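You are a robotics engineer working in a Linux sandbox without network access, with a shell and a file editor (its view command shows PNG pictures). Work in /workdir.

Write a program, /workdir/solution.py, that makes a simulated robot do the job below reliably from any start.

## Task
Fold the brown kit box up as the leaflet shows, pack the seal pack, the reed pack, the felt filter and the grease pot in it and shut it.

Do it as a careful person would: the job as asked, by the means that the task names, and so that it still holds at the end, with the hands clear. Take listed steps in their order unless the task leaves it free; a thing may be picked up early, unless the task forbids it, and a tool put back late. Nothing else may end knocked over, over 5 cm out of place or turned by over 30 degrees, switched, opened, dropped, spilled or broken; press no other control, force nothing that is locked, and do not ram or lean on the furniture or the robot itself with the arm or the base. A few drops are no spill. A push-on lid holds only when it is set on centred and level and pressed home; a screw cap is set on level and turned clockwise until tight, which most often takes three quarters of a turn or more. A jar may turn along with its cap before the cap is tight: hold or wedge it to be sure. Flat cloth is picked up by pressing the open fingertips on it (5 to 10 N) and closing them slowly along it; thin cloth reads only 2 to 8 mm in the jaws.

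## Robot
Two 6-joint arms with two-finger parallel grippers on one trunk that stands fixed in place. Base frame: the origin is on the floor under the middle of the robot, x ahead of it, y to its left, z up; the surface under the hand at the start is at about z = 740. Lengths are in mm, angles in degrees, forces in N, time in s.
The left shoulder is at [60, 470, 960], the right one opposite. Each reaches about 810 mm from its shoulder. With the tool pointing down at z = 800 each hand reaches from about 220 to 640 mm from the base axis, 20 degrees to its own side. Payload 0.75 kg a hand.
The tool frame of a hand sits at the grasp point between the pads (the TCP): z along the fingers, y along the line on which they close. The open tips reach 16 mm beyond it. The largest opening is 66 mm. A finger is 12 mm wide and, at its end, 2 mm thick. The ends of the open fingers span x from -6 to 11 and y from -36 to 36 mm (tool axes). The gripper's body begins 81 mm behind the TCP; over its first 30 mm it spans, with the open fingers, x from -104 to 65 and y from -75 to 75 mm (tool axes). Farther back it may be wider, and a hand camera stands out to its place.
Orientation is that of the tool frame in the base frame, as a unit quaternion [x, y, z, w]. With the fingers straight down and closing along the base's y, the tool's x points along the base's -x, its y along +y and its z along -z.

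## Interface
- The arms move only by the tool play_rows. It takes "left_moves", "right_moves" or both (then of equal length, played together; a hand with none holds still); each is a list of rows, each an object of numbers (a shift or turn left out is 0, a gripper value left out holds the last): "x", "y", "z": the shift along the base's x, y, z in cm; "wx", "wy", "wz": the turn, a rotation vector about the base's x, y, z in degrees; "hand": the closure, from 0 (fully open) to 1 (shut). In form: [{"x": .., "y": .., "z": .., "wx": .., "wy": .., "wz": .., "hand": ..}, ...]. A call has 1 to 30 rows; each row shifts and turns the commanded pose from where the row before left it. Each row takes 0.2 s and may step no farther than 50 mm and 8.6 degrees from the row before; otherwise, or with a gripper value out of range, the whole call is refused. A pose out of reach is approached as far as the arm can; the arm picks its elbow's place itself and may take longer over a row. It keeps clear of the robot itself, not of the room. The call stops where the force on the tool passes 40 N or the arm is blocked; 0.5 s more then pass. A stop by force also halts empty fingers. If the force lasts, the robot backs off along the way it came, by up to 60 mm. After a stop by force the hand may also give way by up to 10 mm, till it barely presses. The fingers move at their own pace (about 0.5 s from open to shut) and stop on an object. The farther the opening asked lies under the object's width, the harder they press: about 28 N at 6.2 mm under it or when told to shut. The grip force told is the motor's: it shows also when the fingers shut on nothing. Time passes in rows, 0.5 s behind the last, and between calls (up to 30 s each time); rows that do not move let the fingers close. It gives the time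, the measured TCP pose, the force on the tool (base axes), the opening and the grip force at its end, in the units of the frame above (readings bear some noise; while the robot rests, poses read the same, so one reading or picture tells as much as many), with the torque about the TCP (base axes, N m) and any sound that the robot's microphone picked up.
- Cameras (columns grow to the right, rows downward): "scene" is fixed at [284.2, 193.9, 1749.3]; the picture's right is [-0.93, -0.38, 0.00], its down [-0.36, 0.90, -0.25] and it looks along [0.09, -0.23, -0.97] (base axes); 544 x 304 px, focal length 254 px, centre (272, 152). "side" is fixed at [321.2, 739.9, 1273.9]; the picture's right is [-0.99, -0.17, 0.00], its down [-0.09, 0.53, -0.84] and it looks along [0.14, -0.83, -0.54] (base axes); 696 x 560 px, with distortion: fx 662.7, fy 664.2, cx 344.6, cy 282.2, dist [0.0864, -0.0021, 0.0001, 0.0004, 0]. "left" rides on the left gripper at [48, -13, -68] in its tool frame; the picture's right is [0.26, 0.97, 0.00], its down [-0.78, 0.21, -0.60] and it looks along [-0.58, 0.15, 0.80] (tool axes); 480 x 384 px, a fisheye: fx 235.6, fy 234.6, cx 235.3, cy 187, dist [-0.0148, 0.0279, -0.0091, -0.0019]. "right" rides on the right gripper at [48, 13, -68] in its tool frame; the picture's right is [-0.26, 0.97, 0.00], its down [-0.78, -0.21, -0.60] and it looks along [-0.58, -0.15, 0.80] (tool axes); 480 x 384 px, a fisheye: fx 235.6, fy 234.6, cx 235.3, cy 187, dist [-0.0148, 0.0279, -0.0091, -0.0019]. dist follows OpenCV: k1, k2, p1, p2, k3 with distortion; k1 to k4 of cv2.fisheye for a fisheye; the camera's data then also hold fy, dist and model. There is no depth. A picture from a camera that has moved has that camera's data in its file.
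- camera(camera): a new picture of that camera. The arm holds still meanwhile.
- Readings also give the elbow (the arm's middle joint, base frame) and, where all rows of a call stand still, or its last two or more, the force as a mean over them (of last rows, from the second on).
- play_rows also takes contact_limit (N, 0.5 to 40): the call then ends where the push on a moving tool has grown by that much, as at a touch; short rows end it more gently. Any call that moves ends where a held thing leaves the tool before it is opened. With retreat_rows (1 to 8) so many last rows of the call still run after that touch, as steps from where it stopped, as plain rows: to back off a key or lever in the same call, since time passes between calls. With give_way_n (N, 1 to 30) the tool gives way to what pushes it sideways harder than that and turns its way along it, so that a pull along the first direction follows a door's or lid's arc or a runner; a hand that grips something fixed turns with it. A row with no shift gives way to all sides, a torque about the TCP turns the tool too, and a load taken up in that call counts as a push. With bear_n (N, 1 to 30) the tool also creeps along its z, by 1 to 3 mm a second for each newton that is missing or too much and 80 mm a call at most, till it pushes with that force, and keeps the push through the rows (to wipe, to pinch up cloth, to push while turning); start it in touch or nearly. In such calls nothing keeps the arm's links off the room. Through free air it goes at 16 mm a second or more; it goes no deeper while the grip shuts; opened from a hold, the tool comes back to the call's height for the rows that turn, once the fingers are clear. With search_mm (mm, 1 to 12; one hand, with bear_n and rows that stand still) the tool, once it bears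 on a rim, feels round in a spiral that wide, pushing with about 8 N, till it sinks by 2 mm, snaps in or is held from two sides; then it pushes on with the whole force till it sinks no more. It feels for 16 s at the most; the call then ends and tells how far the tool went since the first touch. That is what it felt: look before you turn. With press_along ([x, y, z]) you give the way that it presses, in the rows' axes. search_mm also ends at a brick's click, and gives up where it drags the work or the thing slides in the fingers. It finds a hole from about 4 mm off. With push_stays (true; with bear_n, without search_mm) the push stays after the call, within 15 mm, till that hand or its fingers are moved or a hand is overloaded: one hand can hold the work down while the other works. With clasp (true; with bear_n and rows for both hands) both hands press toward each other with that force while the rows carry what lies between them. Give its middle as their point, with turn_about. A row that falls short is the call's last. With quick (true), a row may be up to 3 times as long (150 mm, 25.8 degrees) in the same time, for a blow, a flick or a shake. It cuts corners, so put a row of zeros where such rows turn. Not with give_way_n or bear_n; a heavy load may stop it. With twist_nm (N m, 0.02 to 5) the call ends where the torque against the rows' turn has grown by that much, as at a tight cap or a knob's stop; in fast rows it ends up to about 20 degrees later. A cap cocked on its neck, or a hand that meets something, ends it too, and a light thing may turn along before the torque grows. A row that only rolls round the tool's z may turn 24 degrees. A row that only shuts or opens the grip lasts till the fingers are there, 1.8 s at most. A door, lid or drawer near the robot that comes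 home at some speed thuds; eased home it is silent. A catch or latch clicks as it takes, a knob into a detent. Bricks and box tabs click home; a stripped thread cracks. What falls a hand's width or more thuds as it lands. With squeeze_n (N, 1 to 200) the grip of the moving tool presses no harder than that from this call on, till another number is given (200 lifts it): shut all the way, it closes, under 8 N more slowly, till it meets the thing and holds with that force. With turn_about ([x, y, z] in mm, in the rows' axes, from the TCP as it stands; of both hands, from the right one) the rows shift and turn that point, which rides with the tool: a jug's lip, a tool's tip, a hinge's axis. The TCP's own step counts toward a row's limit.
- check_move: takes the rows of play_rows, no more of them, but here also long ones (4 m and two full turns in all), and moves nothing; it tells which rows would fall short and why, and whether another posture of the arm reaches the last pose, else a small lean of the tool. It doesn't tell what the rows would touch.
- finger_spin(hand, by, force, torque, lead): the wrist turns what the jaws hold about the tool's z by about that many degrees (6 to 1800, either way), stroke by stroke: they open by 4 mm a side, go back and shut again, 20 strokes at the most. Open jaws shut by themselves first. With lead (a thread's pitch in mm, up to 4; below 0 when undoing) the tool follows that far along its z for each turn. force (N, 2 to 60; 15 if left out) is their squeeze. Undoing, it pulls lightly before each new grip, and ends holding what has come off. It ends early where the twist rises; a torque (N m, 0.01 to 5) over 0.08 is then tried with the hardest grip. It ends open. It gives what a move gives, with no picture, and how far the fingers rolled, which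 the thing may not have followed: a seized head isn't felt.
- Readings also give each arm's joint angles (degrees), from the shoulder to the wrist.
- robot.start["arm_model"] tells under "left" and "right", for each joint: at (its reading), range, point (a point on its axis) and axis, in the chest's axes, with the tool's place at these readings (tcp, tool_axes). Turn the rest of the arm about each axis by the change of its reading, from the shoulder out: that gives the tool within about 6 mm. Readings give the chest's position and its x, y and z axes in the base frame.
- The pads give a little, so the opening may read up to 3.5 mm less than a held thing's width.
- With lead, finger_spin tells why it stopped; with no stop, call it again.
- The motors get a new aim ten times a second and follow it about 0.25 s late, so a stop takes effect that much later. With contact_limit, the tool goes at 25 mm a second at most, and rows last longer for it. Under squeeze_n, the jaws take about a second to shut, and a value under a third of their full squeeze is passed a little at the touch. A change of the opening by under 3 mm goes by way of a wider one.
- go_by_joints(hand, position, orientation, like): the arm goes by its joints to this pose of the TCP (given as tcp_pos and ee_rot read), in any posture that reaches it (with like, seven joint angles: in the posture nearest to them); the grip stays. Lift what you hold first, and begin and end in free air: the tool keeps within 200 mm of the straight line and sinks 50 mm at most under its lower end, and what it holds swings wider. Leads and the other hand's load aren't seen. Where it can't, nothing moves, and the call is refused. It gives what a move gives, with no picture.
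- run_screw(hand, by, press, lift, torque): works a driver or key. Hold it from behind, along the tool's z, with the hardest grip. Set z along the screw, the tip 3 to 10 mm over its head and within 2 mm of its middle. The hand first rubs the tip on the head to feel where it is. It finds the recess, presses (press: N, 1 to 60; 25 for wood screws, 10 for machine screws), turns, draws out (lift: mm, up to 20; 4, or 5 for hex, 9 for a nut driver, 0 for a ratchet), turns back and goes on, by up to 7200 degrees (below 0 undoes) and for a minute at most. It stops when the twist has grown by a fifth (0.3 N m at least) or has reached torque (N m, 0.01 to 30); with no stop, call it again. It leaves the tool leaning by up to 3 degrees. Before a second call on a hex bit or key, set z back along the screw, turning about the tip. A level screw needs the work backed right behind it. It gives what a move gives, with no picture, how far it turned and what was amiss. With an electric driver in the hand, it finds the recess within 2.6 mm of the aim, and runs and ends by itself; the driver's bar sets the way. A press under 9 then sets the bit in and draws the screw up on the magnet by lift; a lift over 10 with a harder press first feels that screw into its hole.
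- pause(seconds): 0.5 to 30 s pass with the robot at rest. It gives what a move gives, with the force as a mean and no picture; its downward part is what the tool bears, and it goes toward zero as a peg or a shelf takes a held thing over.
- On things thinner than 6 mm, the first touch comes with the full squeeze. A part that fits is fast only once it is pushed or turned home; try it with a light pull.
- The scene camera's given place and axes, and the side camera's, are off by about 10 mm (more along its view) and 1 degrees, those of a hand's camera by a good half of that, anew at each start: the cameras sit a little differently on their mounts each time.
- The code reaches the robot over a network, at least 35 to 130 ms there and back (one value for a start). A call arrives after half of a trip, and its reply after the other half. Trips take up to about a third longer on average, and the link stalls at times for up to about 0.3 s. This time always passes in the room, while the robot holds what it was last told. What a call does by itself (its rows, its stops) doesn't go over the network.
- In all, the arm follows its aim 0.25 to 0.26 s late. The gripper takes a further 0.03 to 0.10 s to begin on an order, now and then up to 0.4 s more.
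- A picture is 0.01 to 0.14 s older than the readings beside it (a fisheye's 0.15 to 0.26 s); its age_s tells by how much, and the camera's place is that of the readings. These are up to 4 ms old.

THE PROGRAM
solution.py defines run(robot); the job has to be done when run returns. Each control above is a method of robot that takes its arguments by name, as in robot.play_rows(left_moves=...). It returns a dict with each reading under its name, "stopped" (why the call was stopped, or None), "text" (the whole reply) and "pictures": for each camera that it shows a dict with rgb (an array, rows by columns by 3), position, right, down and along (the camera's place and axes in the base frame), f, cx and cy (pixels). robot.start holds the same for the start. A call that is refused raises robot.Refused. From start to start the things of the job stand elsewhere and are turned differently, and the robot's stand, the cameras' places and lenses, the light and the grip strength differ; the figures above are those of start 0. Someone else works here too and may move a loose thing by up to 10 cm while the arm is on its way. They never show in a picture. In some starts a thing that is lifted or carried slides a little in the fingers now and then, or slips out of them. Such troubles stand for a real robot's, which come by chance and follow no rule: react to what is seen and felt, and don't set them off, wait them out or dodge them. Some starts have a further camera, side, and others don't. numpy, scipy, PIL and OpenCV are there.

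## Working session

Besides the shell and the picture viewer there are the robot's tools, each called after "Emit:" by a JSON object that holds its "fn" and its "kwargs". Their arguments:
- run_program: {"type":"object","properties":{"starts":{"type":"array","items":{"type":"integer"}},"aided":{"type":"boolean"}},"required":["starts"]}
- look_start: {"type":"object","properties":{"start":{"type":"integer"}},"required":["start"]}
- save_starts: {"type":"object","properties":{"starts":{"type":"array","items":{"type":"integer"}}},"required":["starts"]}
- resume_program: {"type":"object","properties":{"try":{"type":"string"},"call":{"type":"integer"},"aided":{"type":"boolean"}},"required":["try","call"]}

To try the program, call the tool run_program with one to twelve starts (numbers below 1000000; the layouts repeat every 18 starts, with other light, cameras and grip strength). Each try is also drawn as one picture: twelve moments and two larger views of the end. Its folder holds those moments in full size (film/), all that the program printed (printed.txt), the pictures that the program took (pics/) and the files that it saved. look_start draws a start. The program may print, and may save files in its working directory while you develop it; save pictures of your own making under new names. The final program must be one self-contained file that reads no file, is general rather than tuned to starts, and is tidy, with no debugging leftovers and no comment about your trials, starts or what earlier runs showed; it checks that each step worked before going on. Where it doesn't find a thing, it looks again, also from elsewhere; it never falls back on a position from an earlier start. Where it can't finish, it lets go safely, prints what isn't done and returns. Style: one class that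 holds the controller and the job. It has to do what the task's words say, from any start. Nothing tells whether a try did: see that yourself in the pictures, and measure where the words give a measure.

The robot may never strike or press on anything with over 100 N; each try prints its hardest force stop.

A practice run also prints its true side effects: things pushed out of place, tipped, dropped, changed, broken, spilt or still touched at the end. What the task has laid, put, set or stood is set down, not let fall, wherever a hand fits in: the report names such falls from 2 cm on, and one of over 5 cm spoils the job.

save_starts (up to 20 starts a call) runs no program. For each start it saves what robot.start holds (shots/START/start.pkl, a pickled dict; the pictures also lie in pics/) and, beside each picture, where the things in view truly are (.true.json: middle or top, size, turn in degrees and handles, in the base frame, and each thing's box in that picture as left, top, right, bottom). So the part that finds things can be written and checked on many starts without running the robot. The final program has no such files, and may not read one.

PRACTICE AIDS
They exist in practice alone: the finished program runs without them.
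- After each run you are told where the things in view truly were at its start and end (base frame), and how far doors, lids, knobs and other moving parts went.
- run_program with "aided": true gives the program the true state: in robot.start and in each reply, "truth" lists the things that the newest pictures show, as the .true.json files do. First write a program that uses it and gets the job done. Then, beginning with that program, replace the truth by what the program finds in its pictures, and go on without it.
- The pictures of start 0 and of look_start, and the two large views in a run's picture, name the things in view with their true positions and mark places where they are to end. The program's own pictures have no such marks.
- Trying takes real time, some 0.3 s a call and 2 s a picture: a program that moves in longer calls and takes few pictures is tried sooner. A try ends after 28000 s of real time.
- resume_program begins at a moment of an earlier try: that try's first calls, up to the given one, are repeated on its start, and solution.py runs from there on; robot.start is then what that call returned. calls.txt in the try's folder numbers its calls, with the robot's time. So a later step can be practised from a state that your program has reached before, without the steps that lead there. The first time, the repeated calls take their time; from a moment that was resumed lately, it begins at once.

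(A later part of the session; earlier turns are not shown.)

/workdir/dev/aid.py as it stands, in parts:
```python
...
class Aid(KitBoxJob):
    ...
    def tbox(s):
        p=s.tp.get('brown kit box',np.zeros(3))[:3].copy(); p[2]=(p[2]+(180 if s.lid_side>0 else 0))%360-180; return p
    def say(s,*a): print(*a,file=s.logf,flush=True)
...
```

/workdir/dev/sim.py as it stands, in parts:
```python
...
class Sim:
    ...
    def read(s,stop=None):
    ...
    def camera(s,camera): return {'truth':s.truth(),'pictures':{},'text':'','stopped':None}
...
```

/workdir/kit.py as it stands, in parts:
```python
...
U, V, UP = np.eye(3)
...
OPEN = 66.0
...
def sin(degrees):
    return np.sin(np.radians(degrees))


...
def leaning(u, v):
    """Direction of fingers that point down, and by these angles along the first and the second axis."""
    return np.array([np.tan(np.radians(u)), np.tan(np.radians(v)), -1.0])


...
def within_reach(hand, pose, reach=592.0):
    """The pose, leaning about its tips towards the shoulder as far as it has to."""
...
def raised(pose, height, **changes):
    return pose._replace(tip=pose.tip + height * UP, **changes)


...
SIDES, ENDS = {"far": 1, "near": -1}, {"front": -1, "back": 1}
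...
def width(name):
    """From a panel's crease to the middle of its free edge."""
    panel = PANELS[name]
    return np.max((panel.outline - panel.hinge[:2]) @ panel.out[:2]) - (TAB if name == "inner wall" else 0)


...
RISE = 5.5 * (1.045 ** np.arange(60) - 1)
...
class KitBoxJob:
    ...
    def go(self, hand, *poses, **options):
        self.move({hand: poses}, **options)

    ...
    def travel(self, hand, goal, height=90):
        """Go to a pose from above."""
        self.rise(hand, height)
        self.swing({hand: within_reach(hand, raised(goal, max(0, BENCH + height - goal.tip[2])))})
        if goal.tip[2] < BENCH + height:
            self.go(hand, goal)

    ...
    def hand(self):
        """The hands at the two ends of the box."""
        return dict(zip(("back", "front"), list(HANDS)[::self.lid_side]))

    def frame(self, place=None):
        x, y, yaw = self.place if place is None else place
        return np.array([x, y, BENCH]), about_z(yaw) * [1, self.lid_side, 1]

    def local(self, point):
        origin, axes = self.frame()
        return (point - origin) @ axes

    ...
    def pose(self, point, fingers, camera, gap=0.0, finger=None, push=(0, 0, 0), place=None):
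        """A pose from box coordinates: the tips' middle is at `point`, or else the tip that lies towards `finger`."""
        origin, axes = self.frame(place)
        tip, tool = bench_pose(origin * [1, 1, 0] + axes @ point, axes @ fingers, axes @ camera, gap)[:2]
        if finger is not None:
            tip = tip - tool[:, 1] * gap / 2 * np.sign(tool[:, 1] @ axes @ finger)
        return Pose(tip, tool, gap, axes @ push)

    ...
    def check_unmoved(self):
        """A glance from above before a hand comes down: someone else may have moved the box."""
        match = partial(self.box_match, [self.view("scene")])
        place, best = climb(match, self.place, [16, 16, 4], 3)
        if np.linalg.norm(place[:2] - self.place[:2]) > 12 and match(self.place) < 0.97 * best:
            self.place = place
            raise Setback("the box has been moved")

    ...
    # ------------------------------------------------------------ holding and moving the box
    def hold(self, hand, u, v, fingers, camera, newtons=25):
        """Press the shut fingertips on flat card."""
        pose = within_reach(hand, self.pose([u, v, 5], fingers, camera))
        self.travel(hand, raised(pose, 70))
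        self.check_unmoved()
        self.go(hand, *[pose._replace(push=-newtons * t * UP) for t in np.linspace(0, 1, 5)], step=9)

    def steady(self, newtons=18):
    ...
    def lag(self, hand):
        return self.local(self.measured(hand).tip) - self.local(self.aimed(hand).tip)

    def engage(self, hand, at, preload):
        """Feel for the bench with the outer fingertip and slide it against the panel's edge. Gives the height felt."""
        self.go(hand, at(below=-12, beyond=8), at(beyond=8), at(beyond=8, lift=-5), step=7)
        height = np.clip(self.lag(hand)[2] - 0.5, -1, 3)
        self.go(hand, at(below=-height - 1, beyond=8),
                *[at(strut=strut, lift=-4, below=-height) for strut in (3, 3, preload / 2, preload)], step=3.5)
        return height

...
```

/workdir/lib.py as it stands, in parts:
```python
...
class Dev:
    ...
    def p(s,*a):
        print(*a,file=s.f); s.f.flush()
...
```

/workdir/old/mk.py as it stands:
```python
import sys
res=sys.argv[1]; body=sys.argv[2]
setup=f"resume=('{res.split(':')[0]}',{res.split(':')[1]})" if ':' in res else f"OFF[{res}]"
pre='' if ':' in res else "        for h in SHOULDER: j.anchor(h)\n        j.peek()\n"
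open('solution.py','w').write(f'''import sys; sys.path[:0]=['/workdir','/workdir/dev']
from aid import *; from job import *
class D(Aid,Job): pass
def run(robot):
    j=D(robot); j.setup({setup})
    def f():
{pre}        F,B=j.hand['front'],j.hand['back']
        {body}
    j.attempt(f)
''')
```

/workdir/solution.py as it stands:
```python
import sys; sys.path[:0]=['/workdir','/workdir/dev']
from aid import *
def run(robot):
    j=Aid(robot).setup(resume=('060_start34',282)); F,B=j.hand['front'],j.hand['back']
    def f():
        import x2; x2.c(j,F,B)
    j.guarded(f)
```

```bash
cd /workdir; sed -n 256,428p kit.py; cat mk.py; cat dev/aid.py; cat dev/pr2.py
```

```text
def thing_points(thing, place, floor=0.0):
    """Points round the foot and the top of a thing at (x, y, yaw)."""
    ring = np.c_[cos(np.arange(0, 360, 15)), sin(np.arange(0, 360, 15)), np.zeros(24)]
    if not is_round(thing):
        ring /= np.abs(ring).max(axis=1, keepdims=True)
    foot = ring * [thing.length / 2, thing.width / 2, 0] @ about_z(place[2]).T + [*place[:2], BENCH + floor]
    return np.concatenate([foot, foot + thing.height * UP])


# ---------------------------------------------------------------- pictures
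BENCH_TINT = np.array([-0.42, -0.23])  # logarithms of red and of blue over green
BENCH_GRID = np.stack([*np.mgrid[220:820:2, -700:700:2], np.full((300, 700), BENCH)], -1)


def colours(rgb):
    """Masks of the colours on the bench, with the camera's cast taken out."""
    smooth = cv2.GaussianBlur(rgb.astype(np.float32), (0, 0), 0.8) + 4
    tint = np.log(smooth[..., [0, 2]] / smooth[..., [1]])
    bench = (np.linalg.norm(tint - BENCH_TINT, axis=2) < 0.2) & (smooth[..., 1] > 40)
    level = smooth.max(axis=2) / (np.median(smooth[bench, 1]) if bench.sum() > 500 else 100)
    if bench.sum() > 500:
        tint -= np.median(tint[bench], axis=0) - BENCH_TINT
    red, blue, lit = tint[..., 0], tint[..., 1], level > 0.3
    return {"bench": lit & (red < -0.22) & (red > -0.62) & (blue < -0.08) & (blue > -0.4),
            "card": lit & (red > 0.04) & (red < 0.55) & (blue < -0.15) & (red - blue > 0.3),
            "white": (level > 1.0) & (np.abs(red) < 0.2) & (np.abs(blue) < 0.15),
            "blue": lit & (blue > 0.2) & (red < -0.15),
            "green": lit & (red + blue < -0.92) & (blue < -0.3) & (red < -0.4),
            "red": lit & (red > 0.55) & (blue > -0.35),
            "warmth": smooth[..., 0] - 0.6 * smooth[..., 1]}


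def project(view, points):
    """Pixels of points in the base frame."""
    lens, (x, y, z) = view.lens, np.moveaxis((points - view.place) @ view.axes, -1, 0)
    if lens.get("model") == "fisheye":
        radius = np.hypot(x, y) + 1e-9
        angle = np.minimum(np.arctan2(radius, z), 1.6)
        gain = angle * np.polyval([*lens["dist"][::-1], 1], angle**2) / radius
    else:
        k1, k2, _, _, k3 = lens.get("dist", np.zeros(5))
        z = np.maximum(z, 10)
        gain = np.polyval([k3, k2, k1, 1], np.minimum((x * x + y * y) / z**2, 1.5)) / z
    return np.stack([lens["f"] * gain * x + lens["cx"], lens.get("fy", lens["f"]) * gain * y + lens["cy"]], -1) - 0.5


def cover(view, polygons):
    """Mask of what these polygons of pixels cover."""
    mask = np.zeros(view.card.shape, np.uint8)
    for polygon in polygons:
        cv2.fillPoly(mask, [np.round(polygon * 16).astype(np.int32)], 1, shift=4)
    return mask.view(bool)


def sample(image, pixels):
    return map_coordinates(image.astype(np.float32), [pixels[..., 1], pixels[..., 0]], order=1)


def box_cover(view, points):
    pixels = project(view, points[:, :, 0])
    return cover(view, np.split(pixels[:, 0], RIM_ENDS) + np.split(pixels[:, 1], RIM_ENDS))


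def box_edges(view, points, radius):
    """The rim points that stand against the bench, and where the picture has that edge, within `radius` pixels."""
    mask, pixels = box_cover(view, points), project(view, points)
    normal = (pixels[:, 0, 1] - pixels[:, 0, 0]) @ [[0, 1], [-1, 0]]
    normal /= np.linalg.norm(normal, axis=1, keepdims=True) + 1e-9
    index, normal = np.tile(np.arange(len(points)), 2), np.concatenate([normal, -normal])
    face = np.argmax(np.einsum("nfk,nk->nf", pixels[index, :, 0], normal), axis=1)
    at = pixels[index, face, 0]
    outer = np.all([sample(mask, at + d * normal) < 0.3 for d in (1.6, 3, 5)], axis=0)
    outer &= sample(mask, at - 4 * normal) > 0.7
    index, face, normal, at = index[outer], face[outer], normal[outer], at[outer]
    steps = np.arange(-radius - 5, radius + 5.1, 0.5)
    card, bench, warmth = (sample(image, at[:, None] + normal[:, None] * steps[:, None])
                           for image in (view.card, view.bench, view.warmth))
    k, fall = np.arange(10, len(steps) - 10), np.roll(warmth, 2, axis=1) - np.roll(warmth, -2, axis=1)
    strength = np.maximum(card[:, k - 5], card[:, k - 9]) * np.minimum(bench[:, k + 7], bench[:, k + 10]) * fall[:, k]
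    strength *= np.exp(-(steps[k] / radius) ** 2 / 2)
    near = k[np.argmax(strength, axis=1), None] + np.arange(-4, 5)
    weight = np.take_along_axis(fall, near, axis=1)
    weight = np.maximum(weight - 0.4 * weight.max(axis=1, keepdims=True), 1e-6)
    found, target = strength.max(axis=1) > 6, at + normal * np.average(steps[near], 1, weight)[:, None]
    return index[found], face[found], normal[found], target[found]


def edge_misses(view, points, edges):
    index, face, normal, target = edges
    return np.sum((project(view, points[index, face, 0]) - target) * normal, axis=1)


def climb(score, start, steps, rounds):
    """Change one number at a time while the score grows, in steps that halve from round to round."""
    best, top = np.array(start, float), score(np.array(start, float))
    for size in 0.5 ** np.arange(rounds):
        moved = True
        while moved:
            moved = False
            for step in np.concatenate([np.diag(steps), -np.diag(steps)]) * size:
                while (value := score(best + step)) > top:
                    best, top, moved = best + step, value, True
    return best, top


def softened(misses, scale):
    """Misses whose squares grow only slowly beyond `scale`."""
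    return np.sign(misses) * scale * np.sqrt(np.log1p((misses / scale) ** 2))


def filled(view, mask):
    """The patches of a mask together with the print and the labels that they enclose, wholly or in part."""
    mask = cv2.morphologyEx(mask.astype(np.uint8), cv2.MORPH_CLOSE, np.ones((3, 3)))
    patches = cv2.findContours(mask, cv2.RETR_LIST, cv2.CHAIN_APPROX_SIMPLE)[0]
    inside = cover(view, [cv2.convexHull(patch)[:, 0] for patch in patches])
    count, labels = cv2.connectedComponents(view.white.astype(np.uint8))
    enclosed = np.bincount(labels[inside], minlength=count) > 0.25 * np.bincount(labels.ravel())
    return inside | enclosed[labels] & view.white


def thing_evidence(view, thing):
    """How much each pixel speaks for belonging to a thing: 1 for its own colour, -1 for bench and card."""
    patches = {colour: filled(view, getattr(view, colour)) for colour in ("blue", "green", "red")}
    # where a green rim blurs into its white label, it has the colour of the bench
    blurred = cv2.dilate((patches["green"] & view.white).astype(np.uint8), np.ones((7, 7))) > 0
    ground = (view.bench | view.card) & ~(blurred | view.green)
    coloured = np.any(list(patches.values()), axis=0)
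    own = patches[thing.colour] if thing.colour in patches else filled(view, view.white & ~coloured) & ~coloured
    return np.select([ground, own, coloured, view.white], [-1, 1, -0.5, 0.4], 0)


def thing_cover(view, thing, place, floor=0.0):
    return cover(view, [cv2.convexHull(project(view, thing_points(thing, place, floor)).astype(np.float32))[:, 0]])


def spot(view, thing):
    """The places where a picture shows this thing, each with a figure for how well it shows there."""
    evidence, found = thing_evidence(view, thing), []
    plan = sample(evidence == 1, project(view, BENCH_GRID + thing.height * UP)) > 0.5
    _, _, sizes, middles = cv2.connectedComponentsWithStats(plan.astype(np.uint8))
    for column, row in middles[(sizes[:, 4] > 60) & (sizes[:, 4] < 1800)].astype(int):
        fits = [climb(lambda place: evidence[thing_cover(view, thing, place)].sum(), [*BENCH_GRID[row, column, :2], yaw],
                      [8, 8, 0 if is_round(thing) else 16], 5) for yaw in ([0] if is_round(thing) else [0, 45, 90, 135])]
        place, match = max(fits, key=lambda fit: fit[1])
        inside = thing_cover(view, thing, place)
        distance = cv2.distanceTransform((~inside).astype(np.uint8), cv2.DIST_L2, 3)
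        around = evidence[(distance > 1.5) & (distance < 2.5 + np.sqrt(inside.sum()) / 8)]
        if match > max(80, 0.6 * inside.sum()) and np.mean(around == 1) < 0.15 and np.mean(around == -1) > 0.35:
            found.append((match * (match / inside.sum() * np.mean(around == -1)) ** 4, place))
    return found


# ---------------------------------------------------------------- the job
# Where each hand looks at the blank from: x, y towards its own side, height, lean ahead and inward, roll.
SURVEY = [(440, 170, 150, 10, 12, -150), (400, 200, 110, 0, 0, -70), (380, 230, 200, 0, 0, 0), (430, 180, 100, -15, 45, 0),
          (370, 60, 120, -5, 12, 10), (440, 150, 70, 0, 10, 40), (330, 40, 130, 0, 20, 90), (430, -70, 130, 12, 33, 90),
          (520, 90, 110, 0, 33, 85)]
# Where a hand looks for a thing from: x, y, lean ahead.
LOOKOUTS = [(x, y, lean) for x, lean in ((310, 0), (440, 14), (560, 30)) for y in (-450, -270, -90, 90, 270, 450)]

# Where the box is to stand: x, y towards the lid's side, and how far the lid is turned away from the robot.
FOR_SIDE = {"far": (420, -55, 0), "near": (445, -50, 0)}
FOR_FRONT, FOR_LID, FOR_PACKING = (436, -52, 0), (430, -65, 0), (375, 0, 90)

# Heights through which a fingertip takes the edge of a flat panel; it starts slowly so as not to slip off.
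RISE = 5.5 * (1.045 ** np.arange(60) - 1)

# Stages of rolling the inner wall in: v and z of the outer fingertip, lean, opening, push inward and push down.
ROLL = [(-105, 28, 48, OPEN, 2, 0), (-83, 36, 48, 56, 8, 2), (-83, 37, 39, 30, 8, 11), (-83, 35, 36, 30, 6, 12),
        (-83, 30, 30, 44, 4, 6), (-83, 28, 20, 37, 4, 6), (-83, 25, 12, 29, 4, 5), (-83, 19, 4, 22, 3, 3)]


import sys
# mk.py [run:call] "setup keywords" ["code"]
a=sys.argv[1:];res=a.pop(0).split(':') if a and ':' in a[0] and 'start' in a[0] else None
kw=','.join(([f"resume=('{res[0]}',{res[1]})"] if res else [])+[k for k in a[:1] if k])
open('/workdir/solution.py','w').write(f'''import sys; sys.path[:0]=['/workdir','/workdir/dev']
from aid import *
def run(robot):
    j=Aid(robot).setup({kw}); F,B=j.hand['front'],j.hand['back']
    def f():
        {a[1] if len(a)>1 else 'j.run()'}
    j.guarded(f)
''')
"""Development wrapper round kit.py: logging against the truth, snapshots for resuming."""
import sys,pickle,copy,traceback,inspect,os,time
sys.path[:0]=['/workdir','/workdir/dev']
import kit; from kit import *
np.set_printoptions(precision=1,suppress=True,linewidth=200)
class Count:
    def __init__(s,robot,job): s.r=robot; s.n=0; s.start=robot.start; s.Refused=robot.Refused; s.job=job
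    def __getattr__(s,k):
        def f(**a):
            s.n+=1; o=getattr(s.r,k)(**a)
            if k=='camera': s.job.got(o)
            return o
        return f
SKIP=('robot','sim','logf','snaps','frames','data','first','last','peeks')
class Aid(KitBoxJob):
    sim=None; first=0; last=99; peeks=()
    def setup(s,resume=None,log='log.txt',**k):
        s.robot=Count(s.robot,s); s.logf=open(log,'w') if log else sys.stdout; s.snaps={}; s.frames=[]; s.true={}; s.data=[]; s.tp={}; s.stepno=0; kit.print=lambda *a:s.say('@ PRINT',*a); s.__dict__.update(k)
        if resume:
            s.__dict__.update(pickle.load(open(f'/workdir/runs/{resume[0]}/snaps.pkl','rb'))[resume[1]]); s.robot.n=resume[1]; s.first=s.stepno
        return s
    def canon(s,n):
        n=n.replace('brown kit box ','').replace('lid wing','wing').replace('lid flap','flap');a,b=('far','near')[::s.lid_side]
        return n.replace('right',a).replace('left',b)
    def got(s,o):
        for t in o.get('truth',[]):
            if 'now' in t: s.true[s.canon(t['name'])]=(float(t['now']),s.robot.n)
            elif t['name'] in THINGS or t['name']=='brown kit box':
                n=t['name'];p=np.array([*t['centre'][:2],t['yaw'],t['centre'][2]-BENCH,t.get('tilt',0)],float)
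                if n in s.tp and np.hypot(*(p-s.tp[n])[:2])>15: s.say('  > jump',s.robot.n,s.where(),n,s.tp[n],p)
                s.tp[n]=p
        if s.true.get('inner wall',[0,-1])[1]==s.robot.n: s.true['inner wall']=(s.true['inner wall'][0]+s.true.get('wall top',[0])[0],s.robot.n)
    def tbox(s):
        p=s.tp.get('brown kit box',np.zeros(3))[:3].copy(); p[2]=(p[2]+(180 if s.lid_side>0 else 0))%360-180; return p
    def say(s,*a): print(*a,file=s.logf,flush=True)
    def state(s): return copy.deepcopy({k:({a:b for a,b in v.items() if a!='pictures'} if k=='reading' else v) for k,v in s.__dict__.items() if k not in SKIP})
    def where(s):
        f=[f for f in inspect.stack(0) if f.filename.endswith('kit.py') and f.function not in('play','move','go','swing','<lambda>','view','<listcomp>')]; return f'{f[0].function}:{f[0].lineno}' if f else '-'
    def steps(s): return super().steps()[s.first:s.last]
    def attempt(s,what,step):
        names=[w for w,_ in super().steps()]; s.stepno=names.index(what) if what in names else 99
        def f():
            s.snaps[s.robot.n]=s.state(); s.say(f"@{s.stepno} #{s.robot.n} {s.reading['clock']:.0f}s {what}")
            try: step()
            except Exception: s.say('@  at',' '.join(f'{f.name}:{f.lineno}' for f in traceback.extract_tb(sys.exc_info()[2]) if f.filename.endswith('kit.py')),'#',s.robot.n); raise
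        return super().attempt(what,f)
    def play(s,tracks,**o):
        try: super().play(tracks,**o)
        except Setback as e:
            for h,t in tracks.items(): s.say('  range',h,np.min([q for q,*_ in t],0),np.max([q for q,*_ in t],0))
            raise
        finally:
            w=s.where();A=s.frame()[1]
            for h in tracks:
                m=s.measured(h);s.say(f"#{s.robot.n} {w} {'F' if h==s.hand['front'] else 'B'}",s.local(m.tip).round(),'e',(m.tip-s.aimed(h).tip)@A,'f',(s.reading[h+'_wrist_force']@A).round(),f'g{m.gap:.1f}')
                if min(q[4] for q,*_ in tracks[h])<16: s.say('  !! J5',w,h,round(min(q[4] for q,*_ in tracks[h])))
            x=[l for l in s.reading['text'].split('\n') if l and not l.startswith(('left_','right_','chest','clock','stops so')) and 'joints allow' not in l]
            if x: s.say('  **',x)
            if s.sim:
                bad={f'{a}/{b}':round(f) for (a,b),f in s.sim.hits.items() if 'finger' not in a or 'finger' in b or s.sim.own[s.sim.gn.index(b)] or b=='plate'}; s.sim.hits={}
                if bad: s.say('  !! HIT',w,bad)
                s.frames.append((f'{s.robot.n} {w}',s.sim.d.qpos.copy()))
            else:
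                s.snaps[s.robot.n]=s.state()
                if w.split(':')[0] in s.peeks: s.peek()
    def peek(s,cam='scene'):
        old=dict(s.true); s.robot.camera(camera=cam)
        s.say('   >>',s.tbox(),*[f'{k} {v[0]:.0f},' for k,v in s.true.items() if abs(v[0]-old.get(k,[0])[0])>.7])
    def view(s,camera):
        v=super().view(camera); v.n=s.robot.n; return v
    def keep(s,kind,views,*a): s.data.append((kind,s.state(),[(v.n,v.camera,{**v.lens,'rgb':cv2.imencode('.png',v.lens['rgb'])[1]},v.joints) for v in views],*a))
    def fit_errors(s,views):
        s.keep('cal',views)
        try: super().fit_errors(views)
        finally: s.say('@  cal',s.place,s.place-s.tbox())
    def wait(s,t):
        super().wait(t)
        if 'click' in s.reading['text']: s.say('  ** click in wait')
    def track(s,views):
        expected=s.folding; s.keep('track',views,expected); ok=super().track(views); T={k:v[0] for k,v in s.true.items() if v[1]>s.robot.n-4}
        s.say('@  box',*([] if ok else['LOST']),s.place.round(),*([s.place-s.tbox()] if s.tp else[]),*[f'{k} {a:.0f}/{T.get(k,np.nan):.0f}' for k,a in s.angles.items() if k in expected or abs(a-T.get(k,a))>7]); return ok
    def note(s,name,views):
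        if len(views)==1: s.keep('note',views,name)
        ok=super().note(name,views); t=s.tp.get(name,np.zeros(5))
        s.say('  thing',s.robot.n,name,*([s.places[name],(s.places[name]-t[:3]+90)%180-90] if ok else['NONE']),t[3:]); return ok
    def slid(s,*a): d=super().slid(*a); s.say('  slid',d); return d
    def guarded(s,f):
        try: f()
        except Exception: s.say('@ CRASH',traceback.format_exc()[-900:])
        s.say('@ end',s.robot.n,s.reading['clock'],round(time.process_time()))
        if not s.sim:
            for n in ('snaps','data'): pickle.dump(getattr(s,n),open(n+'.pkl','wb'))
import sys,glob,re,numpy as np
np.set_printoptions(precision=1,suppress=True,linewidth=200)
A=lambda s:np.array(s.split(),float)
rows={}
for d in sorted(glob.glob(f'/workdir/runs/{sys.argv[1]}')):
    cur=[];hold=None;k=0
    for l in open(d+'/log.txt'):
        m=re.match(r'#(\d+) (\w+):(\d+) (\w) \[(.*?)\] e \[(.*?)\] f \[(.*?)\]',l)
        if not m: continue
        p,e,f=A(m[5]),A(m[6]),A(m[7])
        if m[2]=='hold': hold=f;cur=[];k=0
        if m[2]=='engage': cur.append((p,e,f,m[1]))
        if m[2]=='prise' and len(cur)>=2:
            q=cur[-1][0];name,out=(('flap',[0,1,0]) if q[1]>280 else('inner',[0,-1,0]) if q[1]<-140 else (('far' if q[0]>0 else'near')+(' wing' if q[1]>150 else' side'),[np.sign(q[0]),0,0]))
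            rows.setdefault(name,[]).append((d[-2:],cur[-1][3],m[4],k,e@out>-8.8,np.r_[cur[-2][1][2],cur[-2][2][2],cur[-1][1]@out,cur[-1][0][2]-cur[-2][0][2],cur[-1][1][2],cur[-1][2]@out,cur[-1][2][2],e@out,hold[2]]));cur=[];k+=1
print('feel ez fz | engage e_out dz ez f_out fz | end e_out | hold')
for n,r in rows.items():
    if n in sys.argv[2:]:
        for x in r: print(n,*x[:4],'+' if x[4] else 's',*x[5].round(1))
    else: print(n,len(r),sum(not x[4] for x in r),np.mean([x[5] for x in r],0))
```

```bash
cd /workdir; python3 dev/pr2.py '060*' 'near wing' 'near side' 'far wing' 'inner' | cut -c1-110
```

```text
feel ez fz | engage e_out dz ez f_out fz | end e_out | hold
far side 11 0 [ 1.4  6.3  0.2  0.1  0.7 21.4 -1.1 -0.3 19.3]
near side 20 192 B 0 + 1.4 9.0 -0.8 0.0 0.1 16.0 10.0 -3.2 17.0
near side 22 154 B 0 + 1.7 11.0 -0.9 0.0 1.1 22.0 11.0 -3.5 20.0
near side 23 154 B 0 + 2.9 12.0 -1.2 0.0 0.4 18.0 9.0 -2.4 20.0
near side 24 98 B 0 + 1.3 11.0 -0.5 0.0 0.2 19.0 10.0 -4.8 20.0
near side 25 136 F 0 s 2.2 11.0 -1.0 -1.0 -0.4 23.0 9.0 -16.6 16.0
near side 25 141 F 1 s 1.8 11.0 -6.0 0.0 0.9 16.0 6.0 -10.8 16.0
near side 25 146 F 2 s 2.3 6.0 -8.4 1.0 1.3 13.0 5.0 -13.1 16.0
near side 27 97 B 0 s 3.4 14.0 -0.2 0.0 -0.0 17.0 8.0 -21.7 20.0
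near side 27 102 B 1 s 3.2 10.0 -5.5 0.0 0.6 13.0 8.0 -10.5 20.0
near side 27 107 B 2 s 2.9 14.0 -7.8 0.0 0.6 15.0 7.0 -16.4 20.0
near side 30 153 B 0 + 1.8 10.0 0.2 0.0 0.9 21.0 8.0 -3.3 18.0
near side 31 202 F 0 + 1.9 13.0 0.0 -1.0 0.1 22.0 11.0 -4.5 16.0
near side 32 134 B 0 + 2.0 10.0 -0.9 0.0 0.5 24.0 9.0 -2.4 19.0
near side 34 134 F 0 s 2.3 16.0 -0.1 0.0 -0.3 25.0 9.0 -18.4 18.0
near side 34 139 F 1 + 2.1 9.0 -4.7 0.0 0.0 12.0 8.0 -8.3 18.0
near side 36 135 F 0 + 3.1 14.0 0.3 0.0 0.2 21.0 9.0 -3.8 20.0
inner 20 250 F 0 + 0.6 8.0 0.0 0.0 0.4 20.0 6.0 -5.1 22.0
inner 22 227 F 0 s -2.3 10.0 -1.5 0.0 -0.8 19.0 4.0 -16.0 14.0
inner 22 232 F 1 + -1.8 4.0 -3.9 0.0 -0.7 12.0 6.0 -1.6 14.0
inner 23 212 F 0 s -0.7 6.0 -1.0 0.0 0.2 18.0 9.0 -16.8 22.0
inner 23 217 F 1 + -0.3 11.0 -2.5 -1.0 0.1 19.0 5.0 -8.0 22.0
inner 24 193 F 0 s -0.2 3.0 -1.0 2.0 2.1 16.0 3.0 -15.9 17.0
inner 24 198 F 1 s 1.3 4.0 -15.2 4.0 5.3 5.0 3.0 -16.2 17.0
inner 24 203 F 2 + 1.0 3.0 -2.2 1.0 1.6 18.0 2.0 -6.8 17.0
inner 25 270 F 0 + 0.1 4.0 -1.7 0.0 0.0 19.0 3.0 -6.2 16.0
inner 27 216 F 0 + -1.0 7.0 -1.4 0.0 -0.5 18.0 8.0 -7.8 21.0
inner 30 211 F 0 + -0.8 10.0 -2.0 1.0 0.7 20.0 11.0 -7.4 18.0
inner 31 260 F 0 + -1.3 18.0 -1.6 1.0 0.9 17.0 7.0 -3.0 19.0
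inner 32 229 F 0 + -0.1 11.0 -1.3 0.0 0.8 19.0 8.0 -6.4 17.0
inner 34 247 F 0 s 0.4 15.0 -0.4 0.0 1.1 18.0 12.0 -16.0 19.0
inner 34 252 F 1 + 0.8 16.0 -2.2 0.0 0.6 18.0 8.0 -6.5 19.0
inner 36 231 F 0 s 1.0 10.0 -0.1 0.0 0.2 19.0 9.0 -10.2 21.0
inner 36 236 F 1 s 0.9 14.0 -6.7 0.0 0.5 16.0 6.0 -13.1 21.0
inner 36 241 F 2 s 0.6 11.0 -6.4 0.0 0.9 18.0 6.0 -13.0 21.0
far wing 20 357 B 0 + 0.9 12.0 -0.4 0.0 0.8 22.0 -1.0 -1.9 16.0
far wing 22 385 B 0 + -0.5 2.0 -0.8 0.0 0.9 25.0 0.0 -1.7 14.0
far wing 23 339 B 0 + 1.7 10.0 -0.9 -1.0 0.2 19.0 1.0 -1.7 17.0
far wing 27 324 B 0 + 1.0 9.0 -1.2 1.0 1.1 14.0 -1.0 -1.8 17.0
far wing 30 546 B 0 + 1.6 9.0 -0.6 -1.0 0.4 12.0 -1.0 -1.5 20.0
far wing 32 349 B 0 + 1.5 7.0 0.2 -1.0 0.4 17.0 -2.0 -1.6 18.0
near wing 20 384 B 0 + -0.6 16.0 -1.1 1.0 0.7 16.0 16.0 -1.2 18.0
near wing 22 426 B 0 s -0.1 6.0 -1.3 -1.0 -0.3 16.0 6.0 -17.5 12.0
near wing 22 431 B 1 s -0.2 14.0 -6.2 0.0 0.5 15.0 4.0 -16.1 12.0
near wing 22 436 B 2 s -0.1 5.0 -7.3 0.0 0.4 11.0 5.0 -10.9 12.0
near wing 23 366 B 0 s 1.0 23.0 -0.8 0.0 0.2 19.0 16.0 -15.4 17.0
near wing 23 371 B 1 + 0.3 26.0 -2.0 1.0 1.1 10.0 4.0 -4.4 17.0
near wing 27 351 B 0 s 0.7 19.0 -0.9 0.0 1.2 20.0 10.0 -15.2 20.0
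near wing 27 356 B 1 + 1.0 16.0 -3.5 0.0 0.5 16.0 8.0 -5.7 20.0
near wing 30 573 B 0 s 0.1 7.0 -0.7 1.0 1.5 19.0 4.0 -15.7 19.0
near wing 30 578 B 1 s 0.7 8.0 -3.5 0.0 1.1 16.0 5.0 -15.4 19.0
near wing 30 583 B 2 s 0.9 4.0 -4.6 1.0 1.3 15.0 4.0 -15.9 19.0
near wing 32 376 B 0 s 0.6 12.0 -0.8 0.0 0.7 18.0 6.0 -14.0 21.0
near wing 32 381 B 1 s 0.3 3.0 -3.3 1.0 1.4 16.0 7.0 -13.5 21.0
near wing 32 386 B 2 s 2.0 4.0 -10.2 4.0 4.4 5.0 3.0 -15.4 21.0
flap 8 3 [-0.9 10.6 -0.6  0.2  0.1 17.   9.2 -6.9 17.9]
```

```bash
cd /workdir; ./S 060 32 '^@' 150 | tail -42; cat T; cat S
```

```text
@ box [429 -62 0] [ 4.6 0.2 -0.5] far back ear 85/nan
@8 #319 709s turn in the near back ear
@ box [428 -62 1] [ 3.7 0.4 -0.1] near back ear 85/88
@9 #339 766s fold the far wing
@ box [429 -60 2] [ 4.8 0.7 -0.3] far wing 95/93
@10 #366 844s fold the near wing
@ at fold_wing:1023 fold_up:888 prise:882 # 389
@ PRINT Trying to fold the near wing: the fingertip slips off the near wing
@ box [430 -62 2] [ 5.5 0.4 -0.4] near wing 21/0
@10 #401 921s fold the near wing
@ box [430 -61 2] [ 4.7 0.7 -0.5] near wing 13/0
@ at fold_wing:1024 check_fold:803 # 423
@ PRINT Trying to fold the near wing: the near wing stands at 13 degrees
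@ box [430 -61 2] [ 4.7 0.7 -0.4] near wing 16/0
@10 #428 990s fold the near wing
@ box [430 -61 2] [ 5.1 0.6 -0.4] near wing 16/1
@ at fold_wing:1024 check_fold:803 # 450
@ PRINT Trying to fold the near wing: the near wing stands at 16 degrees
@ box [430 -61 2] [ 4.6 0.7 -0.5] near wing 11/1
@10 #455 1060s fold the near wing
@ box [430 -61 2] [ 4.3 0.8 -0.4] near wing 11/1
@ at fold_wing:1024 check_fold:803 # 477
@ PRINT Trying to fold the near wing: the near wing stands at 11 degrees
@ box [431 -61 2] [ 4.5 0.6 -0.4] near wing 14/1
@10 #482 1129s fold the near wing
@ box [430 -61 2] [ 4.3 0.7 -0.4] near wing 13/1
@ at fold_wing:1024 check_fold:803 # 504
@ PRINT Trying to fold the near wing: the near wing stands at 13 degrees
@ box [430 -61 2] [ 4.2 0.9 -0.4] near wing 13/1
@10 #509 1198s fold the near wing
@ box [430 -61 2] [ 4.3 0.9 -0.4] near wing 15/1
@ at fold_wing:1024 check_fold:803 # 531
@ PRINT Trying to fold the near wing: the near wing stands at 15 degrees
@ box [430 -61 2] [ 3.9 0.7 -0.4] near wing 15/1
@10 #536 1268s fold the near wing
@ box [430 -62 2] [ 4.5 0.4 -0.4] near wing 14/1
@ at fold_wing:1024 check_fold:803 # 558
@ PRINT Trying to fold the near wing: the near wing stands at 14 degrees
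@ box [430 -61 2] [ 4 0.8 -0.4] near wing 13/1
@99 #563 1337s take the hands away
@ PRINT Not done: fold the near wing, fold the flap, raise the back wall, pack the seal pack, pack the reed pack, pack the felt filter, pack the greas
@ end 564 1342.7 47
#!/bin/bash
# T run start from to [pattern]
awk -v a=$3 -v b=$4 '/^#[0-9]/{n=substr($1,2)+0} /^@[0-9]+ #/{n=substr($2,2)+0} n>=a&&n<=b' /workdir/runs/$1_start$2/log.txt | grep -E "${5:-.}" | sed 's/  */ /g; s/\. /  /g; s/\.\]/]/g; s/  */ /g; s/\[ /[/g; s/stopped in row \([0-9]*\).*(\(.*\) hand): the force.*/FORCE \2 row \1/' | cut -c1-170
#!/bin/bash
# S run start [pattern]
grep -v '^#' /workdir/runs/$1_start$2/log.txt | grep -E "${3:-.}" | sed 's/  */ /g; s/\. /  /g; s/\.\]/]/g; s/  */ /g; s/stopped in row.*(\(.*\) hand): the force.*/FORCE \1/' | cut -c1-${4:-150}
```

```bash
cd /workdir; cat dev/prise.py | head -30; for r in 05 ; do python3 dev/prise.py "${r}*" | tail -8; done; ./T 060 32 366 390; cat dev/x2.py | head -20
```

```text
import sys,glob,re,numpy as np
for f in sorted(glob.glob(f'/workdir/runs/{sys.argv[1]}/log.txt')):
    st=0;out={};L=open(f).read().split('\n')
    for i,l in enumerate(L):
        m=re.match(r'@(\d+) #',l)
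        if m: st=int(m[1]); out[st]=out.get(st,'')+'|'
        if ' prise:' in l and ' engage:' in L[i-1]:
            e=np.array(re.search(r'e \[(.*?)\]',l)[1].split(),float)
            out[st]+='F' if '**' in L[i+1] else 's' if abs(e[1 if st in(6,11) else 0])>8.5 else '+'
    print(f.split('/')[-2],*[f'{k}:{v[1:25]}' for k,v in out.items() if v.strip('|')])
052_start35 2:+ 3:+ 6:+|+ 9:+ 10:s+ 11:+
053_start29
054_start29
055_start29
056_start29
057_start29
058_start23
059_start29 6:s+
@10 #366 844s fold the near wing
#367 travel:628 B [-102 300 91] e [-1.5 -0.2 0.9] f [6 -4 -2] g65.9
#369 travel:628 F [10 183 90] e [0.1 0.6 0.2] f [-11 -16 1] g0.0
#370 travel:630 F [8 185 74] e [-1.8 2.7 -1.5] f [4 4 3] g0.0
#372 hold:811 F [9 183 6] e [-1.3 1.4 1.1] f [-11 -13 21] g0.0
#373 travel:628 B [-107 223 92] e [0.3 1 1.8] f [-4 7 1] g65.9
#374 travel:630 B [-107 223 32] e [-0.2 0.9 2.2] f [2 -2 3] g65.9
#375 engage:866 B [-109 223 6] e [-1.5 1.2 0.6] f [3 -1 12] g65.7
#376 engage:868 B [-98 222 6] e [0.8 0.4 0.7] f [-18 10 6] g65.9
#378 prise:877 B [-80 223 32] e [14 1.5 5.4] f [-2 1 -7] g65.9
#379 prise:879 B [-110 223 27] e [-0.6 0.8 -0.3] f [7 -6 -5] g65.9
#380 engage:866 B [-110 222 5] e [-2.7 0.2 0.3] f [-4 6 3] g65.9
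#381 engage:868 B [-96 223 6] e [3.3 1 1.4] f [-16 8 7] g65.9
#383 prise:877 B [-81 223 32] e [13.5 1.1 5.4] f [-1 1 -7] g65.9
#384 prise:879 B [-110 222 28] e [-1 0.3 0.4] f [7 -7 -5] g65.9
#385 engage:866 B [-109 222 7] e [-2.1 -0.4 2 ] f [-2 2 4] g65.9
#386 engage:868 B [-89 224 11] e [10.2 1.7 4.4] f [-5 5 3] g65.9
#388 prise:877 B [-79 223 34] e [15.4 1.3 6.2] f [1 -0 -7] g65.9
#389 prise:879 B [-109 223 27] e [0.7 1.2 -0.2] f [6 -7 -5] g65.9
@ at fold_wing:1023 fold_up:888 prise:882 # 389
@ PRINT Trying to fold the near wing: the fingertip slips off the near wing
#390 let_go:492 B [-114 228 58] e [-1.1 -0.1 1.1] f [6 -7 -5] g65.9
from aid import *
def A(j,v,z,gap,lift=0,lean=-2,out=0): return j.pose([0,v,z],leaning(0,lean),-U,gap,push=lift*UP-out*V)
def pk(j,tag=''):
    j.robot.camera(camera='scene');a=np.array([j.true[k][0] for k in('front wall','wall top','inner wall')])
    j.say('   >>',tag,a)
def a(j,F):
    pk(j)
    for sq,push in ((9,8),(9,16),(9,22),(9,28),(5,28)):
        j.go(F,*[A(j,-78,21,0,-push)]*5,squeeze_n=sq);pk(j,(sq,push))
        if j.heard.count('click')>1: break
    j.go(F,A(j,-78,21,0),*[A(j,-78,21,36)]*3,squeeze_n=200);pk(j)
def a(j,F):
    for sq,z,push in ((9,20,0),(9,18,6),(9,16,10),(9,14,14),(9,12,16),(9,10,18),(5,8,18)):
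        j.go(F,*[A(j,-78,z,0,-push)]*3,squeeze_n=sq);pk(j,(sq,z,push))
        if j.heard.count('click')>1: break
    j.go(F,A(j,-78,21,0),*[A(j,-78,21,36)]*3,squeeze_n=200);pk(j)
def Rr(j,v,z,lean,gap,inward,down,u=0): return j.pose([u,v,z],leaning(0,lean),-U,gap,-V,inward*V-down*UP)
def foot(j,v,z,out=0,lift=0,u=-20): return j.pose([u,v,z],leaning(6,-47),-V,push=lift*UP-out*V)
def pk(j,tag=''):
    j.robot.camera(camera='scene');a=np.array([j.true[k][0] for k in('front wall','wall top','inner wall','far front ear','far side')])
```

```bash
cd /workdir; cat > dev/x3.py <<'E'
from aid import *
def pk(j,name,v,tag=''):
    j.robot.camera(camera='scene'); o,A=j.frame(j.tbox()); p=j.local(o+A@[0,v,0]); H=[j.lag(h) for h in j.hand.values()]
    j.say('@  >>',tag,'shift',p[:2]-[0,v],name,round(j.true[name][0],1),'lid',*[round(j.true[k][0],1) for k in('lid','back wall')],'lag B,F',*H)
def wing(j,preload=16,hold=25,side='near',tries=1,cuts=(0.5,1,2,3,4.5,7,12,30)):
    s,name=SIDES[side],f'{side} wing';B=j.hand['back']
    j.travel(B,j.pose([100*s,300,90],leaning(0,-18),-V,OPEN))
    j.hold(j.hand['front'],-5-15*s,182,leaning(14,31),V,hold)
    at=partial(j.at_edge,name,222,[leaning(-7*s,-18-7*s),leaning(-7*s,-20-5*s)],-V)
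    j.travel(B,at(below=-25,beyond=8)); pk(j,name,222,'start')
    for _ in range(tries):
        h=j.engage(B,at,preload); pk(j,name,222,'eng'); lo=-1
        for hi in cuts:
            j.go(B,*[at(a,preload,min(5,a/2),-h) for a in np.degrees(RISE/width(name)) if lo<a<=hi],step=9); lo=hi; pk(j,name,222,hi)
        j.go(B,at(30,preload/2),at(30),at(below=-width(name)*sin(30),beyond=10)); pk(j,name,222,'off')
E
python3 mk.py 060_start32:366 "" "import x3; x3.wing(j)"
```

```text
(no output)
```

Emit:
{"fn": "resume_program", "kwargs": {"try": "060_start32", "call": 366, "aided": true}}

```text
start 32: the program ran to its end; ended at 881 s after 30 calls; force stops 0; side effects: kit box lid is still touched; picture: runs/065_start32/film.png
truly, at the start (base frame, mm): brown kit box middle [461.0, -44.0, 741.0], turned 0.0 degrees; seal pack middle [652.0, 192.0, 750.0], turned 137.0 degrees; brown kit box inside top [461.0, -42.0, 743.0], turned 0.0 degrees; reed pack middle [372.0, 323.0, 749.0], turned -170.0 degrees; felt filter middle [490.0, -421.0, 750.0], turned -141.0 degrees; grease pot middle [292.0, -277.0, 750.0], turned -31.0 degrees; brown kit box left back ear middle [343.0, 64.0, 741.0], turned to 0.0 degrees (shut 90.0, open 0.0); brown kit box left lid wing middle [353.0, 171.0, 741.0], turned to 0.0 degrees (shut 90.0, open 0.0); brown kit box left front ear middle [343.0, -151.0, 741.0], turned to -0.0 degrees (shut 90.0, open 0.0); brown kit box wall top middle [462.0, -182.0, 741.0], turned to -0.0 degrees (shut 90.0, open 0.0); brown kit box inner wall middle [462.0, -211.0, 741.0], turned to -0.0 degrees (shut 90.0, open 0.0); brown kit box front wall middle [461.0, -152.0, 741.0], turned to -0.0 degrees (shut 90.0, open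 0.0); brown kit box back wall middle [461.0, 65.0, 741.0], turned to -0.0 degrees (shut 90.0, open 0.0); brown kit box lid middle [461.0, 168.0, 741.0], turned to 0.0 degrees (shut 90.0, open 0.0); brown kit box left side middle [343.0, -44.0, 741.0], turned to 0.0 degrees (shut 90.0, open 0.0); brown kit box lid flap middle [460.0, 266.0, 741.0], turned to 0.0 degrees (shut 90.0, open 0.0)
truly, at the end (base frame, mm): brown kit box middle [425.0, -61.0, 742.0], turned 1.0 degrees; seal pack middle [580.0, 354.0, 750.0], turned 137.0 degrees; brown kit box inside top [425.0, -60.0, 743.0], turned 1.0 degrees; reed pack middle [325.0, 371.0, 749.0], turned -170.0 degrees; felt filter middle [490.0, -421.0, 750.0], turned -141.0 degrees; grease pot middle [327.0, -337.0, 750.0], turned -30.0 degrees; brown kit box lid middle [420.0, 150.0, 741.0], turned to 0.1 degrees (shut 90.0, open 0.0); brown kit box left lid wing middle [312.0, 151.0, 742.0], turned to 0.2 degrees (shut 90.0, open 0.0); brown kit box back wall middle [422.0, 47.0, 741.0], turned to -0.1 degrees (shut 90.0, open 0.0); brown kit box right lid wing middle [506.0, 155.0, 762.0], turned to 92.8 degrees (shut 90.0, open 0.0); brown kit box right back ear middle [485.0, 21.0, 767.0], turned to 84.9 degrees (shut 90.0, open 0.0); brown kit box left back ear middle [360.0, 17.0, 769.0], turned to 87.6 degrees (shut 90.0, open 0.0); brown kit box lid flap middle [417.0, 248.0, 741.0], turned to 0.1 degrees (shut 90.0, open 0.0); brown kit box right side middle [516.0, -59.0, 768.0], turned to 91.4 degrees (shut 90.0, open 0.0); brown kit box left side middle [333.0, -64.0, 768.0], turned to 89.0 degrees (shut 90.0, open 0.0); brown kit box inner wall middle [427.0, -136.0, 769.0], turned to 94.2 degrees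 (shut 90.0, open 0.0)
truly, parts that move: brown kit box left back ear turns from 90 (shut) to 0 (open) degrees: 0 at the start, -35.2 to 147 on the way, 87.6 at the end; brown kit box left lid wing turns from 90 (shut) to 0 (open) degrees: 0 at the start, 0 to 10.6 on the way, 0.2 at the end; brown kit box left front ear turns from 90 (shut) to 0 (open) degrees: -0 at the start, -35.2 to 141 on the way, 89.6 at the end; brown kit box wall top turns from 90 (shut) to 0 (open) degrees: -0 at the start, -0 to 85.2 on the way, 85 at the end; brown kit box inner wall turns from 90 (shut) to 0 (open) degrees: -0 at the start, -0 to 110.7 on the way, 94.2 at the end; brown kit box front wall turns from 90 (shut) to 0 (open) degrees: -0 at the start, -0.3 to 90.6 on the way, 89.5 at the end; brown kit box back wall turns from 90 (shut) to 0 (open) degrees: -0 at the start, -0.1 to 0.3 on the way, -0.1 at the end; brown kit box lid turns from 90 (shut) to 0 (open) degrees: 0 at the start, -0.2 to 0.1 on the way, 0.1 at the end
```

```bash
cd /workdir; ./R '>>|CRASH|\*\*'
```

```text
@ >> start shift [-5.8 -0.5] near wing 0.2 lid 0.1 -0.1 lag B,F [-0.6 0.2 2.9] [-0.7 1.5 0.7]
@ >> eng shift [-5.8 -0.5] near wing -0.0 lid 0.1 -0.1 lag B,F [0.8 -0 0.9] [-0.3 1.5 0.9]
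@ >> 0.5 shift [-5.8 -0.5] near wing 0.2 lid 0.1 -0.1 lag B,F [1.4 0.3 0.5] [-0.3 1.5 0.9]
@ >> 1 shift [-5.8 -0.5] near wing 0.2 lid 0.1 -0.1 lag B,F [1.8 0.6 -0.1] [-0.3 1.5 0.9]
@ >> 2 shift [-5.8 -0.5] near wing 0.3 lid 0.1 -0.1 lag B,F [2.3 0.6 0 ] [0.7 0.8 -0.1]
@ >> 3 shift [-5.8 -0.5] near wing 1.5 lid 0.1 -0.1 lag B,F [2.6 -0.2 0.1] [0.7 0.8 -0.1]
@ >> 4.5 shift [-4.8 -0.5] near wing 3.7 lid 0.1 -0.1 lag B,F [2.7 0.3 0.2] [0.7 0.8 -0.1]
@ >> 7 shift [-4.8 -0.5] near wing 6.2 lid 0.1 -0.1 lag B,F [2.5 0.3 0.3] [0.7 0.8 -0.1]
@ >> 12 shift [-1 -0.6] near wing 10.6 lid 0.1 -0.1 lag B,F [3.4 -0.5 0.8] [0.7 0.8 -0.1]
@ >> 30 shift [-1 -0.6] near wing 0.2 lid 0.1 -0.1 lag B,F [13.1 1.9 5 ] [1 1 0.1]
@ >> off shift [-1 -0.6] near wing 0.2 lid 0.1 -0.1 lag B,F [0.4 0.6 0.9] [1 1 0.1]
```

```bash
cd /workdir; cat dev/ed.py; grep -n "peak\|yield\|crease" dev/sim.py | head -20; python3 - <<'E'
import sys; sys.path.insert(0,'dev')
s=open('kit.py').read()
s=s.replace('''    def hold(self, hand, u, v, fingers, camera, newtons=25):
        """Press the shut fingertips on flat card."""
        pose = within_reach(hand, self.pose([u, v, 5], fingers, camera))
        self.travel(hand, raised(pose, 70))
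        self.check_unmoved()
        self.go(hand, *[pose._replace(push=-newtons * t * UP) for t in np.linspace(0, 1, 5)], step=9)
''','''    def hold(self, hand, u, v, fingers, camera, newtons=27, towards=np.zeros(3)):
        """Press the shut fingertips on flat card, and brace them `towards` where the other hand is to push from."""
        pose = within_reach(hand, self.pose([u, v, 5], fingers, camera, push=9 * towards - newtons * UP))
        self.travel(hand, raised(pose, 70, push=np.zeros(3)))
        self.check_unmoved()
        self.go(hand, *[pose._replace(push=-newtons * t * UP) for t in np.linspace(0, 1, 5)], pose, step=9)
''')
open('kit.py','w').write(s)
s=open('dev/x3.py').read().replace("V,hold)","V,hold,s*U)");open('dev/x3.py','w').write(s)
E
python3 mk.py 060_start32:366 "" "import x3; x3.wing(j,20,27)"
```

```text
class Ed:
    def __init__(s,f='/workdir/kit.py'): s.f=f; s.t=open(f).read()
    def r(s,a,b,n=1):
        assert s.t.count(a)==n,(s.t.count(a),a); s.t=s.t.replace(a,b)
    def span(s,a,b,new):
        assert s.t.count(a)==1,(s.t.count(a),a); i=s.t.index(a); j=s.t.index(b,i+1); s.t=s.t[:i]+new+s.t[j:]
    def save(s): open(s.f,'w').write(s.t)
```

Emit:
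{"fn": "resume_program", "kwargs": {"try": "060_start32", "call": 366, "aided": true}}

```text
start 32: the program ran to its end; ended at 882 s after 30 calls; force stops 0; side effects: kit box lid is still touched; picture: runs/066_start32/film.png
truly, at the start (base frame, mm): brown kit box middle [461.0, -44.0, 741.0], turned 0.0 degrees; seal pack middle [652.0, 192.0, 750.0], turned 137.0 degrees; brown kit box inside top [461.0, -42.0, 743.0], turned 0.0 degrees; reed pack middle [372.0, 323.0, 749.0], turned -170.0 degrees; felt filter middle [490.0, -421.0, 750.0], turned -141.0 degrees; grease pot middle [292.0, -277.0, 750.0], turned -31.0 degrees; brown kit box left back ear middle [343.0, 64.0, 741.0], turned to 0.0 degrees (shut 90.0, open 0.0); brown kit box left lid wing middle [353.0, 171.0, 741.0], turned to 0.0 degrees (shut 90.0, open 0.0); brown kit box left front ear middle [343.0, -151.0, 741.0], turned to -0.0 degrees (shut 90.0, open 0.0); brown kit box wall top middle [462.0, -182.0, 741.0], turned to -0.0 degrees (shut 90.0, open 0.0); brown kit box inner wall middle [462.0, -211.0, 741.0], turned to -0.0 degrees (shut 90.0, open 0.0); brown kit box front wall middle [461.0, -152.0, 741.0], turned to -0.0 degrees (shut 90.0, open 0.0); brown kit box back wall middle [461.0, 65.0, 741.0], turned to -0.0 degrees (shut 90.0, open 0.0); brown kit box lid middle [461.0, 168.0, 741.0], turned to 0.0 degrees (shut 90.0, open 0.0); brown kit box left side middle [343.0, -44.0, 741.0], turned to 0.0 degrees (shut 90.0, open 0.0); brown kit box lid flap middle [460.0, 266.0, 741.0], turned to 0.0 degrees (shut 90.0, open 0.0)
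truly, at the end (base frame, mm): brown kit box middle [424.0, -61.0, 742.0], turned 2.0 degrees; seal pack middle [580.0, 354.0, 750.0], turned 137.0 degrees; brown kit box inside top [424.0, -59.0, 743.0], turned 2.0 degrees; reed pack middle [325.0, 371.0, 749.0], turned -170.0 degrees; felt filter middle [490.0, -421.0, 750.0], turned -141.0 degrees; grease pot middle [327.0, -337.0, 750.0], turned -30.0 degrees; brown kit box lid middle [418.0, 150.0, 741.0], turned to 0.1 degrees (shut 90.0, open 0.0); brown kit box left lid wing middle [310.0, 150.0, 742.0], turned to 0.1 degrees (shut 90.0, open 0.0); brown kit box back wall middle [421.0, 47.0, 741.0], turned to -0.1 degrees (shut 90.0, open 0.0); brown kit box right lid wing middle [503.0, 156.0, 762.0], turned to 92.8 degrees (shut 90.0, open 0.0); brown kit box right back ear middle [483.0, 22.0, 767.0], turned to 84.9 degrees (shut 90.0, open 0.0); brown kit box left back ear middle [359.0, 16.0, 769.0], turned to 87.6 degrees (shut 90.0, open 0.0); brown kit box lid flap middle [415.0, 249.0, 741.0], turned to 0.1 degrees (shut 90.0, open 0.0); brown kit box right side middle [515.0, -58.0, 768.0], turned to 91.4 degrees (shut 90.0, open 0.0); brown kit box left side middle [332.0, -64.0, 768.0], turned to 89.0 degrees (shut 90.0, open 0.0); brown kit box inner wall middle [426.0, -136.0, 769.0], turned to 94.2 degrees (shut 90.0, open 0.0)
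truly, parts that move: brown kit box left back ear turns from 90 (shut) to 0 (open) degrees: 0 at the start, 0 to 87.6 on the way, 87.6 at the end; brown kit box left lid wing turns from 90 (shut) to 0 (open) degrees: 0 at the start, 0 to 9.6 on the way, 0.1 at the end; brown kit box left front ear turns from 90 (shut) to 0 (open) degrees: -0 at the start, -0 to 89.6 on the way, 89.6 at the end; brown kit box wall top turns from 90 (shut) to 0 (open) degrees: -0 at the start, -0 to 85 on the way, 85 at the end; brown kit box inner wall turns from 90 (shut) to 0 (open) degrees: -0 at the start, -0 to 94.2 on the way, 94.2 at the end; brown kit box front wall turns from 90 (shut) to 0 (open) degrees: -0 at the start, -0 to 89.5 on the way, 89.5 at the end; brown kit box back wall turns from 90 (shut) to 0 (open) degrees: -0 at the start, -0.1 to -0 on the way, -0.1 at the end; brown kit box lid turns from 90 (shut) to 0 (open) degrees: 0 at the start, 0 to 0.1 on the way, 0.1 at the end
```

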